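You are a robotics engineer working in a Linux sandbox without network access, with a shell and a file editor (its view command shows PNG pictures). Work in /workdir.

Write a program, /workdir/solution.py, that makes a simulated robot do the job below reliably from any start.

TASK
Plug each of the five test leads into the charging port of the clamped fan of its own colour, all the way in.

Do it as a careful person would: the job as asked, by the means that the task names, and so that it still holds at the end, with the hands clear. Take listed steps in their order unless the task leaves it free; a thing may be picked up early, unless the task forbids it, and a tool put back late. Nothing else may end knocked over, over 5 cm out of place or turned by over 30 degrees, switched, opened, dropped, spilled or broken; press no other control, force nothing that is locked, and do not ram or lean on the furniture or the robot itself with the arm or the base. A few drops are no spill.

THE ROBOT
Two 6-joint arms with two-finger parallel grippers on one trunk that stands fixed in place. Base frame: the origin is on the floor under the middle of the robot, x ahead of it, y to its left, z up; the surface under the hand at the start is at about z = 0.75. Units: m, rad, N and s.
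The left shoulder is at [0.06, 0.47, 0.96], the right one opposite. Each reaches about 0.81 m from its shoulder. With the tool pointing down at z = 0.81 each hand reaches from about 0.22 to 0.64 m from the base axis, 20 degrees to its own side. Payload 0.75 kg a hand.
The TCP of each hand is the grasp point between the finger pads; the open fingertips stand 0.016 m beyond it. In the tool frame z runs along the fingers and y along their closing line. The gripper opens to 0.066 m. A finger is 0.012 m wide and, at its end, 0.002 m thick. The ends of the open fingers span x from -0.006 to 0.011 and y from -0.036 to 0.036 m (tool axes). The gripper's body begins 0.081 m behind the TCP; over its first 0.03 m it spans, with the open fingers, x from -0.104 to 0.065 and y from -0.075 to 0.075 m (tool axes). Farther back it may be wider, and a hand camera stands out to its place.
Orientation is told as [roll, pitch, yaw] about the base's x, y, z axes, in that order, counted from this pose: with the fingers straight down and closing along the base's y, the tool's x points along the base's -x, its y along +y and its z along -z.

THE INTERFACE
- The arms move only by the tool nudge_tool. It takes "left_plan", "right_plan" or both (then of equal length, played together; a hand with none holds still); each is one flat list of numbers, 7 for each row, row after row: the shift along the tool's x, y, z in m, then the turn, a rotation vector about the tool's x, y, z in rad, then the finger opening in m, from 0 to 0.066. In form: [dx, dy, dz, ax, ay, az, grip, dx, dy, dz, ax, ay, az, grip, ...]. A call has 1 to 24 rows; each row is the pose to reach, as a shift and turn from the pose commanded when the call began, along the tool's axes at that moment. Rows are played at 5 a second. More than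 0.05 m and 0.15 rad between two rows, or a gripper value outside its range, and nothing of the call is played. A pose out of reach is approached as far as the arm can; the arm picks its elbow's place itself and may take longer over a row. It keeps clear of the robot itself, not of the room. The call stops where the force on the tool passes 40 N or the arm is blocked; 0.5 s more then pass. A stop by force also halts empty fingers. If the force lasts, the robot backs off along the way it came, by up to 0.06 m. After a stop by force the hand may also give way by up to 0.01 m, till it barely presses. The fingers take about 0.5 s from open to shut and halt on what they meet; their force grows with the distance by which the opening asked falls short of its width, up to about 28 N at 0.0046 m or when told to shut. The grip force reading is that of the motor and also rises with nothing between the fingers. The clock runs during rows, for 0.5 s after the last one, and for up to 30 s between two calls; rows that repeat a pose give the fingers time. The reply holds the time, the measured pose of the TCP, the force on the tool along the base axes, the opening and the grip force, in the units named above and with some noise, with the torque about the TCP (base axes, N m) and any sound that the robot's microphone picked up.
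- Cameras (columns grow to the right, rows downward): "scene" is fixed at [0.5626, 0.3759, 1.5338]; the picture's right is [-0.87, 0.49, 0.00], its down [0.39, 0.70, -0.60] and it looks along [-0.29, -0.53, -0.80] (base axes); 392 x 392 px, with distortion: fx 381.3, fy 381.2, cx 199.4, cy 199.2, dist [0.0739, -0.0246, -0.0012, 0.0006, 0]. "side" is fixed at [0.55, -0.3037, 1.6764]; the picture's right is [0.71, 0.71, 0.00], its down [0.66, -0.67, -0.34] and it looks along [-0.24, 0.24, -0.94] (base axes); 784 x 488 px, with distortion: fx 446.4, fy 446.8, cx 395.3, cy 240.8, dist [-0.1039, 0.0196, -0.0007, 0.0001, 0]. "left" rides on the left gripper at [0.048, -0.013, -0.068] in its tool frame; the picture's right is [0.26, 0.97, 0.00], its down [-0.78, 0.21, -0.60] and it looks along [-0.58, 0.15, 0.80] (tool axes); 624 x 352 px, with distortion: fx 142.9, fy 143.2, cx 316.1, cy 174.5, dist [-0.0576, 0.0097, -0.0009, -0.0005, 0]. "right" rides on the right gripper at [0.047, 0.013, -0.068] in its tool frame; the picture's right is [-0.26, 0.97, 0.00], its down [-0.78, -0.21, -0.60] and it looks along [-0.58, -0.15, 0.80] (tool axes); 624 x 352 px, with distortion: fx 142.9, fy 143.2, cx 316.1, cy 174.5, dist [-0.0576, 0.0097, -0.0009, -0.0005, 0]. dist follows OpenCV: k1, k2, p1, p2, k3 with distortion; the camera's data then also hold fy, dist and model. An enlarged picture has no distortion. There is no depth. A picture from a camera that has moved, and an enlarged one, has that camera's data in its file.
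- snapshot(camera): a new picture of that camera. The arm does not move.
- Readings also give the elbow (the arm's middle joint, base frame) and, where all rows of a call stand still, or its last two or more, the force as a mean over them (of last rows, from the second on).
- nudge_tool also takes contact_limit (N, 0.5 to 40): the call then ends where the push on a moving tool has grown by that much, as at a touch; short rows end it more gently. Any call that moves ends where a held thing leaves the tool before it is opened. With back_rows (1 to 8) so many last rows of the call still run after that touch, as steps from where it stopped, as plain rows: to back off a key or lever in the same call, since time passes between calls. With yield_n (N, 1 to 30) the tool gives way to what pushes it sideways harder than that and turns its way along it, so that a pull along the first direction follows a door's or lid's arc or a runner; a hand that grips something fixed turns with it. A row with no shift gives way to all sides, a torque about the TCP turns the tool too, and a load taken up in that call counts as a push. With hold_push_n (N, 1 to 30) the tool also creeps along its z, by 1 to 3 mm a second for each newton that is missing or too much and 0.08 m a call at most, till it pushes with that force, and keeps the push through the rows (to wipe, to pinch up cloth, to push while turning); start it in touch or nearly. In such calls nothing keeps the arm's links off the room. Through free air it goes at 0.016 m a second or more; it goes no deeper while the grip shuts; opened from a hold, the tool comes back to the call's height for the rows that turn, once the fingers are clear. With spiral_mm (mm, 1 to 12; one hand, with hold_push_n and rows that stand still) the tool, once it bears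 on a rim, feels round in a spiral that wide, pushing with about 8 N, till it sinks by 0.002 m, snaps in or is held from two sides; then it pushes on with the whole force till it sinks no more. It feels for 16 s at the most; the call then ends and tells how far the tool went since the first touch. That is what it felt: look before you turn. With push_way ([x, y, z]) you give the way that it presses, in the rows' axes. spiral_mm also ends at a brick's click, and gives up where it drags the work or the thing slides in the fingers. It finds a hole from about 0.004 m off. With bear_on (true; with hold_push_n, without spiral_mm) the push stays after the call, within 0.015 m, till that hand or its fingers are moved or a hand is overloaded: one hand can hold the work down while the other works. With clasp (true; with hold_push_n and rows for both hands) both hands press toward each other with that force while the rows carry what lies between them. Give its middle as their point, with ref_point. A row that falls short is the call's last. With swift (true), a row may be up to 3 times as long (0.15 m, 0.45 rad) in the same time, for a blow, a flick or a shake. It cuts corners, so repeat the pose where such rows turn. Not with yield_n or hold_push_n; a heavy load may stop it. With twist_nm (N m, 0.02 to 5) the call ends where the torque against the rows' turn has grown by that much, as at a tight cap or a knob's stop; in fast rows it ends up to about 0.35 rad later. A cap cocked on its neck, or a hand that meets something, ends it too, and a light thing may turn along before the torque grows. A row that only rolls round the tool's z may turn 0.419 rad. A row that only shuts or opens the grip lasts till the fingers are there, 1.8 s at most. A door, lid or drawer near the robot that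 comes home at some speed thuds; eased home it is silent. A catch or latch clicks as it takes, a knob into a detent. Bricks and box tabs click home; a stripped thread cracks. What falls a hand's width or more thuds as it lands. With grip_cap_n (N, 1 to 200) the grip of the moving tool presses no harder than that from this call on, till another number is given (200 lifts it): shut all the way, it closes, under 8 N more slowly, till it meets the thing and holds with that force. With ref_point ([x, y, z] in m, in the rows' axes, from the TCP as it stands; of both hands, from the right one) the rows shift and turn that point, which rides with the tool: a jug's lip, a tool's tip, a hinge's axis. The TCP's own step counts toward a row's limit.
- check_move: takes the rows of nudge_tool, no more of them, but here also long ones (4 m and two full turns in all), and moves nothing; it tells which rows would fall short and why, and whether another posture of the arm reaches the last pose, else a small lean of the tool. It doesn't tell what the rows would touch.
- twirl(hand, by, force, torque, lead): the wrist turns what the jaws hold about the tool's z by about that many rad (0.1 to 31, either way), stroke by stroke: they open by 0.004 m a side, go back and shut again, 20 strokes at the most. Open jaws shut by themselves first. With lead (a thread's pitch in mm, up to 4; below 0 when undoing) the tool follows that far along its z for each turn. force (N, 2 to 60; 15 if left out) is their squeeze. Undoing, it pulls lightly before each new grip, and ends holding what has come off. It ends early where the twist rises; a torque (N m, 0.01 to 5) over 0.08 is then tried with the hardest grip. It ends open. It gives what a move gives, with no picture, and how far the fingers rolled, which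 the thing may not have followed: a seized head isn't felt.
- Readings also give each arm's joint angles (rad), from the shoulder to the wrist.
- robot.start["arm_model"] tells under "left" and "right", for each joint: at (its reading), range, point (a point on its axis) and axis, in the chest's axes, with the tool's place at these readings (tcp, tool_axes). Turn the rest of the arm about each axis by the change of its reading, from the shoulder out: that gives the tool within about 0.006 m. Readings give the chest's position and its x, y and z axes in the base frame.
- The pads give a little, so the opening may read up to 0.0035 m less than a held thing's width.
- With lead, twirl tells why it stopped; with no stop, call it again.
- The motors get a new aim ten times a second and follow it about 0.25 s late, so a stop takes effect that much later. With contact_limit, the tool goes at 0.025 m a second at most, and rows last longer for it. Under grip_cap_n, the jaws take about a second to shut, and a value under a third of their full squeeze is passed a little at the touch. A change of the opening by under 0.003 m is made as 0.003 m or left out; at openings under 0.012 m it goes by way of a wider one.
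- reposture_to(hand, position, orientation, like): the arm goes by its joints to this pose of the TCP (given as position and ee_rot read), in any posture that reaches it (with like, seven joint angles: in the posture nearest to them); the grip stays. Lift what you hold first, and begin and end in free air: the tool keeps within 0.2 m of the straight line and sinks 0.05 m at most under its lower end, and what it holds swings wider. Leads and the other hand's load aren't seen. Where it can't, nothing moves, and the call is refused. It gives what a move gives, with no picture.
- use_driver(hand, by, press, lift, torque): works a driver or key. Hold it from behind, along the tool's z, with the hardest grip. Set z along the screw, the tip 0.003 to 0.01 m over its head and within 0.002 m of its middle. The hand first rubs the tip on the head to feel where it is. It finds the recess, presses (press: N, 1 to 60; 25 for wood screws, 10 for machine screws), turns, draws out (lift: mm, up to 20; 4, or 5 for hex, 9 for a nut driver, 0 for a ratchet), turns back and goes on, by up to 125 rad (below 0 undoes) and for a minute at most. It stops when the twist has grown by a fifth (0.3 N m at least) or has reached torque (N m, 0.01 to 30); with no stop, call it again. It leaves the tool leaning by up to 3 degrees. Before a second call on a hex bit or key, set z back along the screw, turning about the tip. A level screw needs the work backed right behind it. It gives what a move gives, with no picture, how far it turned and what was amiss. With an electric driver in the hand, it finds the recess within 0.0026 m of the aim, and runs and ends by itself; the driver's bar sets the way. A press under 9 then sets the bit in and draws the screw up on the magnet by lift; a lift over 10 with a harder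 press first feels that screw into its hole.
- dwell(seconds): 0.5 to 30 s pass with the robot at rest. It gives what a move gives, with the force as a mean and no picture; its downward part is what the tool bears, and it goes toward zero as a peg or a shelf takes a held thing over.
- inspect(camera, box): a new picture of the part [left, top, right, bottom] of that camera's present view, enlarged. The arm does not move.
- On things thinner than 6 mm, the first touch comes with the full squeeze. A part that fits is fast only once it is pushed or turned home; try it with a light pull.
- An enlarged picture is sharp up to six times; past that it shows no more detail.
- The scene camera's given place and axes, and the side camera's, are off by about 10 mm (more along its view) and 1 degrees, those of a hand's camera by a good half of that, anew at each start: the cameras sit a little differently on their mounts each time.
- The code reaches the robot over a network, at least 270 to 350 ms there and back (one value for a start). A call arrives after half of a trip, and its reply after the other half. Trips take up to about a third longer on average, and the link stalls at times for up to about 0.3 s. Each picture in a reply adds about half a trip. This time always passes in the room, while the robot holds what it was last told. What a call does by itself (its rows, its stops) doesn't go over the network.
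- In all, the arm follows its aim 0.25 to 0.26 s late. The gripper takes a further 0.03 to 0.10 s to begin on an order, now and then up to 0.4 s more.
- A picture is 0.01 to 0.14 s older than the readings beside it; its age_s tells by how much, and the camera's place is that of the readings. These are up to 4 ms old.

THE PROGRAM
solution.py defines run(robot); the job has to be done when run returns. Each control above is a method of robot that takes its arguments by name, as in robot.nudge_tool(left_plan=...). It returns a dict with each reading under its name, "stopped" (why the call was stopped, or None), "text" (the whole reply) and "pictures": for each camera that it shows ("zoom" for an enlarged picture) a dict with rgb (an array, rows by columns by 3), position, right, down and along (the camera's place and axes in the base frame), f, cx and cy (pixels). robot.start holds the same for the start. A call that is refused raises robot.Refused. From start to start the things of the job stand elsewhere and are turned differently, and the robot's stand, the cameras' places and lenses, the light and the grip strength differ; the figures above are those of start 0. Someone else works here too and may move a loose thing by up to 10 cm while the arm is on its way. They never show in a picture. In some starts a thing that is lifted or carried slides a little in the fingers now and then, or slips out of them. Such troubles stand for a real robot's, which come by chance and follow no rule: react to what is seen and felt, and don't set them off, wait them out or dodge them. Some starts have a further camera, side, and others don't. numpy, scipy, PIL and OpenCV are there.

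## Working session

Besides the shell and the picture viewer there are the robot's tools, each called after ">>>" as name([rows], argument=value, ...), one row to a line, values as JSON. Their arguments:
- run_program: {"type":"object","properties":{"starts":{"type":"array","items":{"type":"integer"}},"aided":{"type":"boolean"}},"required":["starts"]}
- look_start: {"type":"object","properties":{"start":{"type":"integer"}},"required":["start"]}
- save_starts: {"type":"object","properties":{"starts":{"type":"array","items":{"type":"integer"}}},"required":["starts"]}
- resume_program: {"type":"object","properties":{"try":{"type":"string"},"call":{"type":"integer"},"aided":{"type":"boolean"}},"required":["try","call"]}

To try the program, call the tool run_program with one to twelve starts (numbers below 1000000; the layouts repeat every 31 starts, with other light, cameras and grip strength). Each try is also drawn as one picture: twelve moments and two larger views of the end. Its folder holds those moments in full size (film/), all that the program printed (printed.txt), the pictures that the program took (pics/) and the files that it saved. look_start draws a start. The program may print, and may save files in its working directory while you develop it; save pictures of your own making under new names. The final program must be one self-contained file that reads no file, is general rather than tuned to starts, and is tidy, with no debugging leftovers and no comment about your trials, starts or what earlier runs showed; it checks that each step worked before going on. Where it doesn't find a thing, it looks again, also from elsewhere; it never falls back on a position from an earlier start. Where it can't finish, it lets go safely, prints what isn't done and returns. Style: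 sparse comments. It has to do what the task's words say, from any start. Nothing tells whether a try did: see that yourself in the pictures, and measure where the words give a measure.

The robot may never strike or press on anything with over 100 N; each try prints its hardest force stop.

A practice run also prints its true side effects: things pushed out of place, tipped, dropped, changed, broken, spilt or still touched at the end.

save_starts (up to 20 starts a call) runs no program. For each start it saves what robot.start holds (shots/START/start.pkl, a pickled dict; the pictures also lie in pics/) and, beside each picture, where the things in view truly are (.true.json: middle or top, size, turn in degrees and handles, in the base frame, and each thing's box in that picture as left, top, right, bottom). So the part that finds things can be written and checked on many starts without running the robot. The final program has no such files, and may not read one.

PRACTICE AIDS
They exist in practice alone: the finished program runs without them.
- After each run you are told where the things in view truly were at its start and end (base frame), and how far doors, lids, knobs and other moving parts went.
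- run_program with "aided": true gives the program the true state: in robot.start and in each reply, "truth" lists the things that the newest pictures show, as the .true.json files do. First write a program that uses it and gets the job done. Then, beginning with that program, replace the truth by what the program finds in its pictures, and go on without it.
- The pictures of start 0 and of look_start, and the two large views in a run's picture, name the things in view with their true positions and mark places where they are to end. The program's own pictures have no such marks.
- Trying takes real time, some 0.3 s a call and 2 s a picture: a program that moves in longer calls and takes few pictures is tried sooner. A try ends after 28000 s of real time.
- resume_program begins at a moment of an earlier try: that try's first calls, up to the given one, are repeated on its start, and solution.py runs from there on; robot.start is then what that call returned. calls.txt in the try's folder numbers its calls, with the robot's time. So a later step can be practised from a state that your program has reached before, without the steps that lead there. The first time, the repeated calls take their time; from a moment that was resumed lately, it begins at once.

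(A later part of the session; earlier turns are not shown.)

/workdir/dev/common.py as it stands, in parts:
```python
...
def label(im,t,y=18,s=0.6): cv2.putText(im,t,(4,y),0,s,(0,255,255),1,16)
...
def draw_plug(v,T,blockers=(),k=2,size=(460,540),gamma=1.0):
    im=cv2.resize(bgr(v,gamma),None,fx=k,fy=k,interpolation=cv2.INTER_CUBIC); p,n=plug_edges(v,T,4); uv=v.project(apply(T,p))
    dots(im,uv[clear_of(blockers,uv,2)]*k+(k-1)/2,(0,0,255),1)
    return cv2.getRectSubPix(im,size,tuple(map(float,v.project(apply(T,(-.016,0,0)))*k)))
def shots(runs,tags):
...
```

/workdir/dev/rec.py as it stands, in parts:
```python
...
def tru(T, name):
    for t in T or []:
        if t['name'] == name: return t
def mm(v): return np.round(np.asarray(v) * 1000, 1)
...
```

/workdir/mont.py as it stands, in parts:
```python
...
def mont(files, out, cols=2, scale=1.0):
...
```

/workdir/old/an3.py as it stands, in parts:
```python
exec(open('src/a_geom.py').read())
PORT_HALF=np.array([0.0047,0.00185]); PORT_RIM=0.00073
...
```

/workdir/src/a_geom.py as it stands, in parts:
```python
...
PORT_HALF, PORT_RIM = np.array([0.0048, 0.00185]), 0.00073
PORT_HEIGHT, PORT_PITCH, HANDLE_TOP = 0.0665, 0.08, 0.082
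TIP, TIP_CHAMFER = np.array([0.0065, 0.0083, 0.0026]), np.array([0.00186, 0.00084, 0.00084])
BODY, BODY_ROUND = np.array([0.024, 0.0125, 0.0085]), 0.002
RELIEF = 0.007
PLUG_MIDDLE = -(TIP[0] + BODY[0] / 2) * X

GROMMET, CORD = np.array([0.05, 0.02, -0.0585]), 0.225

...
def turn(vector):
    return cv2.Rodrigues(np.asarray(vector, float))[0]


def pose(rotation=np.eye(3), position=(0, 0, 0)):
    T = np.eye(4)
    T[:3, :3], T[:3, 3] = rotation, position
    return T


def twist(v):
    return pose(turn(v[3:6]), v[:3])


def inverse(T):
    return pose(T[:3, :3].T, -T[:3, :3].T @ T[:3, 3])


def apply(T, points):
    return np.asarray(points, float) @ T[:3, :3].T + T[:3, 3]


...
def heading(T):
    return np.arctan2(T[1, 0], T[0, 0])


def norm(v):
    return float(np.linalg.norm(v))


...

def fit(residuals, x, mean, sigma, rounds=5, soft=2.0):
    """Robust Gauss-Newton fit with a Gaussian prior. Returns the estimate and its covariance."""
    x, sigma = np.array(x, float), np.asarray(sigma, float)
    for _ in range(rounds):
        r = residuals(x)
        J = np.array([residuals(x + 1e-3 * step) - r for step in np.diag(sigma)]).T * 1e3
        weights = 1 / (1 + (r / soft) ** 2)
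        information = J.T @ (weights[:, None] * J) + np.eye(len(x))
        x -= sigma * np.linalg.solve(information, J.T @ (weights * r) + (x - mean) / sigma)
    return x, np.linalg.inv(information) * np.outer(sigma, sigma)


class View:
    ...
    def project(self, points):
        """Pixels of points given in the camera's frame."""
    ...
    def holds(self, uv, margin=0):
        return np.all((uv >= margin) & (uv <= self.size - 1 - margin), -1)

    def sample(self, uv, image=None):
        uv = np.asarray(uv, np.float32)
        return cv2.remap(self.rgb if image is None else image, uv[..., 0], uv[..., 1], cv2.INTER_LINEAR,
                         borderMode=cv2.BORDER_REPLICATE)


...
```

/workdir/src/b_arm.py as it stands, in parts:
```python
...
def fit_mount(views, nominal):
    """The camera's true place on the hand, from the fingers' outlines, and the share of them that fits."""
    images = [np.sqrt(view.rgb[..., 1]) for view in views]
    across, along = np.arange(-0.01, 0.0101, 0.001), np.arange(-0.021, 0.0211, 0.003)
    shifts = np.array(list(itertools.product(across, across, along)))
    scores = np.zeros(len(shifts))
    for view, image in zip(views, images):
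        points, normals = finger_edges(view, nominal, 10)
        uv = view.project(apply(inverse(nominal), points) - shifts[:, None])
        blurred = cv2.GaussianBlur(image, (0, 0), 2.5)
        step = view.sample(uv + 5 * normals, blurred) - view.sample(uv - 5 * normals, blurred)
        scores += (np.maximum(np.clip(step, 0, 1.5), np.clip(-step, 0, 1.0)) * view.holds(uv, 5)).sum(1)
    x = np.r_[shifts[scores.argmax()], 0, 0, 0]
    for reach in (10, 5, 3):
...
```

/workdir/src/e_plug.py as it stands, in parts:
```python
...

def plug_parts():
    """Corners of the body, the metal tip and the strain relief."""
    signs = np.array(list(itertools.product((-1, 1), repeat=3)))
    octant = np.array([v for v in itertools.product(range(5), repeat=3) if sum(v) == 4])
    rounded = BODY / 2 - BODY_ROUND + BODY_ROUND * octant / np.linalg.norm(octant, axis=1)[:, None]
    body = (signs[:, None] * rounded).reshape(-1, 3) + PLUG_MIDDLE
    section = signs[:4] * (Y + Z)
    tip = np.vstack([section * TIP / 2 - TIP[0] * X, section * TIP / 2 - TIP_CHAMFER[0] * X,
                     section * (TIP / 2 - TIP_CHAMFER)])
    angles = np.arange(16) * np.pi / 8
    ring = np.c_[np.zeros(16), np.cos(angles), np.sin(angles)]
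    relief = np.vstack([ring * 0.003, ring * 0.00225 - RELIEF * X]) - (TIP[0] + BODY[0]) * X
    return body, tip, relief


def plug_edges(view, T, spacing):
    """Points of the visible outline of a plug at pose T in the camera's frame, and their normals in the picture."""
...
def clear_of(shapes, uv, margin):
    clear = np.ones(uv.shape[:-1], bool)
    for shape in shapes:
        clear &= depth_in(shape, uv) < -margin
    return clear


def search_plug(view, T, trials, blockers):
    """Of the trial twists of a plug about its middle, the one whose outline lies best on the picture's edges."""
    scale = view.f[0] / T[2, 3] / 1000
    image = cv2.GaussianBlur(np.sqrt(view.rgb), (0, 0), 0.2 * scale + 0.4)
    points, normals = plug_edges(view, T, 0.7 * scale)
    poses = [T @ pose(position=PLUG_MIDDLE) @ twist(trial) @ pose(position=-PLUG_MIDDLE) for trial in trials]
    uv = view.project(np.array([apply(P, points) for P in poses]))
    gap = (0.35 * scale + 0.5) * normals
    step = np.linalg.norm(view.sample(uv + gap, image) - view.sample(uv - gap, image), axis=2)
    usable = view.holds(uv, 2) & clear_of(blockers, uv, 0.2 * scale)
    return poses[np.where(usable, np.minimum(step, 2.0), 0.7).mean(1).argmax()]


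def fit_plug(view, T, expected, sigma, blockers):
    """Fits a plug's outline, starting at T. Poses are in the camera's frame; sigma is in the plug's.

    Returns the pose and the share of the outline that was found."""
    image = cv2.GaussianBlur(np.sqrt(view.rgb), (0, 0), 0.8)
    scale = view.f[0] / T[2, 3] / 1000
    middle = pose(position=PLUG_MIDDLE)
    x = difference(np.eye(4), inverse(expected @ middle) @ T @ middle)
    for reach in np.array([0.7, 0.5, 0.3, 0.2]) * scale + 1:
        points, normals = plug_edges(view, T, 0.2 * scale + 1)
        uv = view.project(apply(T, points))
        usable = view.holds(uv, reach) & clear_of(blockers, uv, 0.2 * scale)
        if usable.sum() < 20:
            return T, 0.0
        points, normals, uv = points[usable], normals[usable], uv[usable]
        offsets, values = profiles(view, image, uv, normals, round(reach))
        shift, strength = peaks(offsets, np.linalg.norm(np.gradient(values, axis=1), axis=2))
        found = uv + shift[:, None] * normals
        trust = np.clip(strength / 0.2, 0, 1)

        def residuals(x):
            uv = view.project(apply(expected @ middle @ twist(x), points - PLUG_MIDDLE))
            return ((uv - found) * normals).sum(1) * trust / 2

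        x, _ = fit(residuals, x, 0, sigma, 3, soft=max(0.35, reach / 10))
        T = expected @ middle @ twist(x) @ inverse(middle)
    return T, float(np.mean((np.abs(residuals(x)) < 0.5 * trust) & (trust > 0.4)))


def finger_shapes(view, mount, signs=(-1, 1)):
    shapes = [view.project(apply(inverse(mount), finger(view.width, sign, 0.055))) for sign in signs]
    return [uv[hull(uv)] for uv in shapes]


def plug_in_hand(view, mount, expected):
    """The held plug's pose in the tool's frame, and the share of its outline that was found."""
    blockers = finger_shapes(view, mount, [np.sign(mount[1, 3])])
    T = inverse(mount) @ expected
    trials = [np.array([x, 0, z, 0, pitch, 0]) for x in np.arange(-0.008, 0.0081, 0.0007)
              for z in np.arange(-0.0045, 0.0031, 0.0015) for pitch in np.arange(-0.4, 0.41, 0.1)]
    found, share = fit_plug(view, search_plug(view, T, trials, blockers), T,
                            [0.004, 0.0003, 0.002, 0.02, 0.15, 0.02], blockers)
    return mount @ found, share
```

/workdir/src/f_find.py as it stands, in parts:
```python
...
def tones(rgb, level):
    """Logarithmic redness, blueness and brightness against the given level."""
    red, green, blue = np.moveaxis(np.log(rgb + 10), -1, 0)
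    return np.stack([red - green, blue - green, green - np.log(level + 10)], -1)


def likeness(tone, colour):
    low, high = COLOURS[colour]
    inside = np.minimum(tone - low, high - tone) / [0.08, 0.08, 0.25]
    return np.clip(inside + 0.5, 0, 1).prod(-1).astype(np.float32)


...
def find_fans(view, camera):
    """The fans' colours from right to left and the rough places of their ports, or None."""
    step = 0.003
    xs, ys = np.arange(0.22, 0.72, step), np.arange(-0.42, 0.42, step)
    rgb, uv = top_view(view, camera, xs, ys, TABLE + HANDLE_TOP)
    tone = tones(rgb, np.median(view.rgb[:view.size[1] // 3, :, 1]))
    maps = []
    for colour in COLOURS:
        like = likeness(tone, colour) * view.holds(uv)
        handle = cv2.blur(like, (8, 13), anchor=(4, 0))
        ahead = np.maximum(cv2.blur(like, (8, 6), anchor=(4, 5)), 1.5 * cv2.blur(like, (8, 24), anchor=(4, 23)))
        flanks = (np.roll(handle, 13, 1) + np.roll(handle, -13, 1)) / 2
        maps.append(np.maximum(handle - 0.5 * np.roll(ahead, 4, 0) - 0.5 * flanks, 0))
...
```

View /workdir/v/a.png

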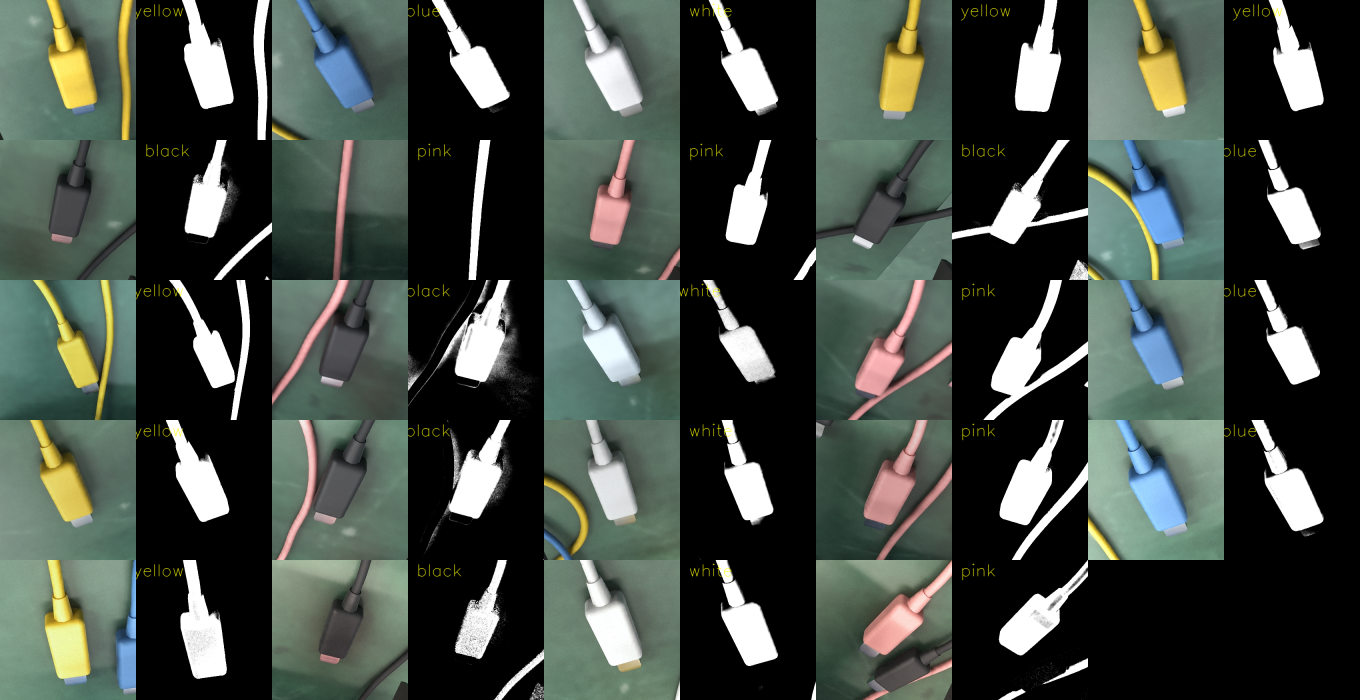

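```bash
cd /workdir && cp -r src old/src_018 && python3 - <<'E'
import re
def sub(path, a, b):
    s=open(path).read(); assert s.count(a)==1,(path,a,s.count(a)); open(path,'w').write(s.replace(a,b))
sub('src/a_geom.py','PORT_HEIGHT, PORT_PITCH, HANDLE_TOP = 0.0665, 0.08, 0.082\n','PORT_HEIGHT, PORT_PITCH = 0.0665, 0.08\nHANDLE = np.array([0.1, 0.042, 0.032])\n')
sub('src/a_geom.py','PLUG_MIDDLE = -(TIP[0] + BODY[0] / 2) * X\n\n','PLUG_MIDDLE = -(TIP[0] + BODY[0] / 2) * X\nLYING = BODY[2] / 2 - PORT_HEIGHT\n')
sub('src/a_geom.py','def fit(residuals','''def grid(*axes):
    return np.array(list(itertools.product(*axes)))


def span(reach, step):
    return np.arange(-round(reach / step), round(reach / step) + 1) * step


def fit(residuals''')
sub('src/f_find.py','TABLE + HANDLE_TOP','TABLE + PORT_HEIGHT + HANDLE[2] / 2')
sub('src/b_arm.py','''    across, along = np.arange(-0.01, 0.0101, 0.001), np.arange(-0.021, 0.0211, 0.003)
    shifts = np.array(list(itertools.product(across, across, along)))
''','''    shifts = grid(span(0.01, 0.001), span(0.01, 0.001), span(0.021, 0.003))
''')
sub('src/e_plug.py','np.array(list(itertools.product((-1, 1), repeat=3)))','grid((-1, 1), (-1, 1), (-1, 1))')
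s=open('src/e_plug.py').read()
a,b=s.index('def search_plug'),s.index('def fit_plug')
s=s[:a]+'''def colour_mask(view, colour):
    return likeness(tones(view.rgb, np.median(view.rgb[..., 1])), colour)


def search_plug(view, T, trials, blockers, colour, blur=0.2):
    """Of the trial twists of a plug about its middle, the one whose outline best fits the edges and the colour."""
    scale = view.f[0] / T[2, 3] / 1000
    image = cv2.GaussianBlur(np.dstack([np.sqrt(view.rgb), colour_mask(view, colour)]), (0, 0), blur * scale + 0.4)
    points, normals = plug_edges(view, T, 3.5 * blur * scale)
    turned = (points - PLUG_MIDDLE) @ Rotation.from_rotvec(trials[:, 3:]).as_matrix().transpose(0, 2, 1)
    uv = view.project(apply(T, turned + trials[:, None, :3] + PLUG_MIDDLE))
    gap = (1.75 * blur * scale + 0.5) * normals
    step = view.sample(uv - gap, image) - view.sample(uv + gap, image)
    score = np.minimum(np.linalg.norm(step[..., :3], axis=2), 2.0) + 2 * step[..., 3]
    usable = view.holds(uv, 2) & clear_of(blockers, uv, 0.2 * scale)
    best = trials[np.where(usable, score, 1.0).mean(1).argmax()]
    return T @ pose(position=PLUG_MIDDLE) @ twist(best) @ pose(position=-PLUG_MIDDLE)


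'''+s[b:]
a=s.index('def plug_in_hand')
s=s[:a]+'''def plug_in_hand(view, mount, expected, colour):
    """The held plug's pose in the tool's frame, and the share of its outline that was found."""
    blockers = finger_shapes(view, mount, [np.sign(mount[1, 3])])
    T = inverse(mount) @ expected
    trials = grid(span(0.0105, 0.0007), [0], span(0.0045, 0.0009), [0], span(0.5, 0.1), [0])
    found, share = fit_plug(view, search_plug(view, T, trials, blockers, colour), T,
                            [0.004, 0.0003, 0.002, 0.02, 0.15, 0.02], blockers)
    return mount @ found, share


def colour_share(view, T, colour):
    """How much of a plug's upper face has this colour."""
    face = grid(span(0.008, 0.001), span(0.003, 0.001), [BODY[2] / 2]) + PLUG_MIDDLE
    return float(view.sample(view.project(apply(T, face))[None], colour_mask(view, colour)).mean())


def plug_on_table(view, camera, mount, guess, colour):
    """A loose plug's pose near the guess, and the share of its outline that was found."""
    fingers, to_camera, fits = finger_shapes(view, mount), inverse(camera), []
    coarse = grid(span(0.014, 0.002), span(0.014, 0.002), (-0.003, 0.002, 0.007), [0], [0], span(0.45, 0.15))
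    fine = grid(span(0.003, 0.00075), span(0.0015, 0.00075), span(0.003, 0.003), [0], [0], span(0.12, 0.06))
    for end in (np.eye(4), pose(turn(np.pi * Z), 2 * PLUG_MIDDLE)):
        T = search_plug(view, to_camera @ guess @ end, coarse + [0, 0, 0.003, 0, 0, 0], fingers, colour, 0.5)
        T = search_plug(view, T, fine, fingers, colour)
        for _ in range(2):
            T, share = fit_plug(view, T, T, [0.003, 0.003, 0.003, 0.08, 0.08, 0.1], fingers)
        fits.append((share * min(1.0, 2.5 * colour_share(view, T, colour)), len(fits), T))
    share, _, T = max(fits)
    return camera @ T, share
'''
open('src/e_plug.py','w').write(s)
E
python3 - <<'E'
from dev.common import *
ims=[]
for c in shots(['018_start0','019_start1','019_start2','019_start3'],['measure_lying']):
    t=time.time(); P,share=plug_on_table(c['view'],c['camera'],c['mount'],c['plug'],c['colour'])
    tr=tru(c['truth'],c['colour']+' plug'); e=Rotation.from_matrix(P[:3,:3]).as_euler('xyz')
    print(c['run'][-1],c['i'],c['colour'][:3],round(share,2),mm(apply(P,PLUG_MIDDLE)-[0,0,LYING]),e.round(2),'true',tr and (mm(np.array(tr['centre'])-c['frame'][:3,3]-[0,0,LYING]),round(np.radians(tr['yaw']+90),2),tr['tilt']),round(time.time()-t,1))
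E
```

```text
0 51 yel 0.9 [ -26.7 -150.4    0.7] [-0.02  0.04 -0.05] true (array([ -19.5, -149.3,   -0.2]), np.float64(-0.05), 90) 0.7
0 78 blu 0.55 [ -36.  -120.8   -7.3] [-0.11  0.02  0.  ] true (array([ -35.6, -117. ,   -0.2]), np.float64(0.0), 90) 0.6
0 119 whi 0.96 [-54.8 -34.8   0. ] [-0.01 -0.   -0.08] true (array([-47.7, -32.9,  -0.3]), np.float64(-0.07), 90) 0.5
0 159 yel 0.91 [ -45.7 -226.2   -0.6] [-0.   -0.01 -0.4 ] true (array([ -39.7, -224.9,   -0.3]), np.float64(-0.4), 90) 0.4
0 165 yel 0.87 [ -45.8 -226.7   -1. ] [ 0.01 -0.02 -0.4 ] true (array([ -39.8, -224.8,   -0.3]), np.float64(-0.4), 90) 0.4
0 206 bla 1.0 [-53.3 167.9  -1.7] [-0.   -0.02  0.07] true (array([-44.8, 176.5,  -0.3]), np.float64(0.07), 90) 0.5
0 235 pin 0.13 [ 29.9 104.8   3.5] [ 0.17 -0.15 -0.  ] true (array([-47.9,  68.2,  -0.2]), np.float64(0.07), 90) 0.5
0 242 pin 0.94 [-55.2  67.5   0.3] [0.01 0.04 0.06] true (array([-44.6,  75.6,  -0.3]), np.float64(0.07), 90) 0.5
0 287 bla 0.88 [-42.7 228.9   0.9] [ 0.12 -0.1  -0.  ] true (array([-34.5, 236.6,   1.7]), np.float64(0.02), 94) 0.5
1 55 blu 0.91 [ -73.1 -107.8    0.1] [-0.02  0.02  0.01] true (array([ -66.4, -106.9,   -0.3]), np.float64(0.02), 90) 0.5
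1 76 yel 0.92 [   4.9 -152.    -0.7] [-0.01  0.    0.45] true (array([  11.6, -150.9,   -0.3]), np.float64(0.45), 90) 0.4
1 84 bla 0.8 [-37.3 128.1  -0. ] [0.04 0.04 0.03] true (array([-29.6, 128.9,  -0.2]), np.float64(0.02), 90) 0.4
1 89 whi 0.9 [-39.3 -18.3  -0.3] [-0.01 -0.01  0.1 ] true (array([-32.4, -16.9,  -0.3]), np.float64(0.1), 90) 0.4
1 110 pin 0.92 [-11.9  97.4  -0.7] [-0.02 -0.    0.1 ] true (array([-4.6, 97.9, -0.2]), np.float64(0.1), 90) 0.4
2 53 blu 0.92 [-55.7 -89.7  -0.7] [ 0.   -0.02 -0.09] true (array([-58.3, -85.9,  -0.2]), np.float64(-0.09), 90) 0.4
2 74 yel 0.94 [ -67.5 -173.    -1.3] [ 0.   -0.01 -0.11] true (array([ -70.3, -168.9,   -0.2]), np.float64(-0.1), 90) 0.5
2 96 bla 0.89 [-68.4 122.2  -1.7] [-0.   -0.02 -0.04] true (array([-69.7, 124.8,  -0.3]), np.float64(-0.03), 90) 0.5
2 119 whi 0.97 [-76.3 -15.9  -0.2] [-0.01  0.    0.  ] true (array([-77.3, -12.9,  -0.2]), np.float64(0.0), 90) 0.5
2 142 pin 0.95 [-11.5  94.   -1.4] [-0.02 -0.03 -0.06] true (array([-12.7,  95.8,  -0.3]), np.float64(-0.05), 90) 0.5
3 54 blu 0.92 [ -60.6 -107.1   -0.3] [-0.   -0.01 -0.1 ] true (array([-68.3, -98.2,  -0.2]), np.float64(-0.1), 90) 0.5
3 77 yel 0.97 [ -49.  -174.6   -0.9] [-0.   -0.    0.05] true (array([ -56.3, -166.2,   -0.2]), np.float64(0.05), 90) 0.4
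3 100 bla 0.89 [-15.2 159.3  -2.1] [-0.   -0.02 -0.01] true (array([-15.6, 158.1,  -0.2]), np.float64(0.0), 90) 0.5
3 123 whi 0.73 [-77.   13.8  -6.2] [ 0.02 -0.04  0.05] true (array([-89.3,  24.8,  -0.2]), np.float64(0.03), 90) 0.5
3 144 pin 0.96 [-25.   83.2  -0. ] [0.02 0.01 0.  ] true (array([-24.6,  82.1,  -0.2]), np.float64(0.0), 90) 0.4
```

```bash
cd /workdir && python3 - <<'E'
from dev.common import *
ims=[]
for c in shots(['018_start0','019_start3'],['measure_lying']):
    if c['i'] not in (78,123): continue
    view,camera,colour=c['view'],c['camera'],c['colour']; fingers=finger_shapes(view,c['mount'])
    coarse = grid(span(0.014, 0.002), span(0.014, 0.002), (0, 0.005, 0.01), [0], [0], span(0.45, 0.15))
    fine = grid(span(0.003, 0.00075), span(0.0015, 0.00075), span(0.003, 0.003), [0], [0], span(0.12, 0.06))
    T=search_plug(view,inverse(camera)@c['plug'],coarse,fingers,colour,.5); Ts=[T]
    T=search_plug(view,T,fine,fingers,colour); Ts.append(T)
    for _ in range(2):
        T,s=fit_plug(view,T,T,[0.003, 0.003, 0.003, 0.08, 0.08, 0.1],fingers); Ts.append(T)
    for T in Ts:
        im=draw_plug(view,T,k=1,size=(300,330)); label(im,str(mm(apply(camera@T,PLUG_MIDDLE)-[0,0,LYING]))); ims.append(im)
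mont(ims,'v/a.png',4,1)
E
```

```text
(no output)
```

View /workdir/v/a.png

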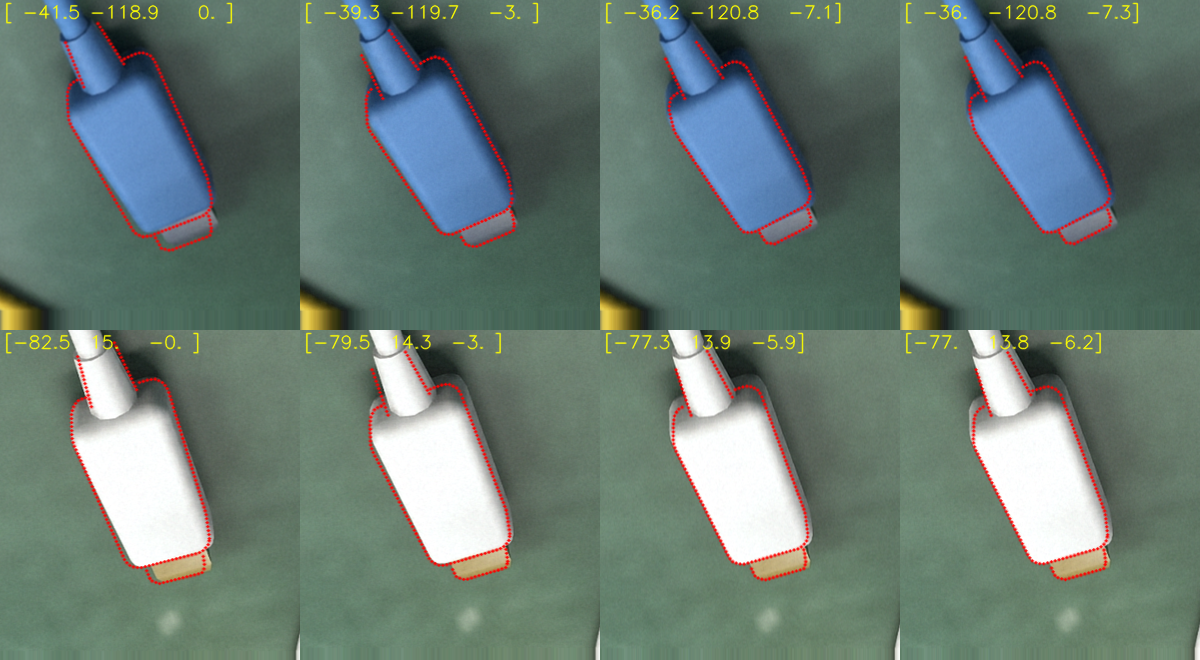

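```bash
cd /workdir && python3 - <<'E'
s=open('src/e_plug.py').read()
a=s.index('def plug_on_table')
s=s[:a]+'''def plug_on_table(view, camera, mount, guess, colour):
    """A loose plug's pose near the guess, flat or propped on a cord, and the share of its outline that was found."""
    fingers, fits = finger_shapes(view, mount), []
    level = inverse(camera) @ lying_at(*apply(guess, PLUG_MIDDLE)[:2], heading(guess))
    for end, propped in itertools.product((np.eye(4), pose(turn(np.pi * Z), 2 * PLUG_MIDDLE)), (0, 1)):
        heights, lifts = ((0.004, 0.01), span(0.002, 0.002)) if propped else ([0], [0])
        coarse = grid(span(0.014, 0.002), span(0.014, 0.002), heights, [0], [0], span(0.45, 0.15))
        fine = grid(span(0.003, 0.00075), span(0.0015, 0.00075), lifts, [0], [0], span(0.12, 0.06))
        T = search_plug(view, search_plug(view, level @ end, coarse, fingers, colour, 0.5), fine, fingers, colour)
        sigma = [0.003, 0.003, 0.003, 0.08, 0.08, 0.1] if propped else [0.003, 0.003, 0.0005, 0.02, 0.02, 0.1]
        for _ in range(1 + propped):
            T, share = fit_plug(view, T, T, sigma, fingers)
        if not propped or apply(camera @ T, PLUG_MIDDLE)[2] > LYING - 0.002:
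            fits.append((share * min(1.0, 2.5 * colour_share(view, T, colour)) - 0.05 * propped, len(fits), T))
    share, _, T = max(fits)
    return camera @ T, share
'''
s=s.replace('''def plug_parts():''','''def lying_at(x, y, yaw=0.0):
    """The pose, in the fixture's frame, of a plug flat on the table with its middle at this place."""
    return pose(turn(yaw * Z), (x, y, LYING)) @ pose(position=-PLUG_MIDDLE)


def plug_parts():''')
open('src/e_plug.py','w').write(s)
E
cat > dev/t_lying.py <<'E'
from dev.common import *
for c in shots(sys.argv[1:],['measure_lying']):
    P,share=plug_on_table(c['view'],c['camera'],c['mount'],c['plug'],c['colour'])
    tr=tru(c['truth'],c['colour']+' plug'); e=Rotation.from_matrix(P[:3,:3]).as_euler('xyz'); z=apply(P,PLUG_MIDDLE)[2]-LYING
    zt=tr['centre'][2]-.7542 if tr else 9; ye=e[2]-np.radians(tr['yaw']+90) if tr else 9
    if share<.8 or abs(z-zt)>.002 or abs(ye)>.03: print(c['run'],c['i'],c['colour'],round(share,2),mm([z,zt]),e.round(2),round(ye,2),tr and tr['tilt'])
E
python3 -m dev.t_lying 018_start0 019_start1 019_start2 019_start3
```

```text
018_start0 235 pink 0.0 [ 0.1 -0.2] [-0.    0.    3.14] 3.07 90
019_start1 84 black 0.8 [-0.5 -0.2] [0.02 0.01 0.03] 0.01 90
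```

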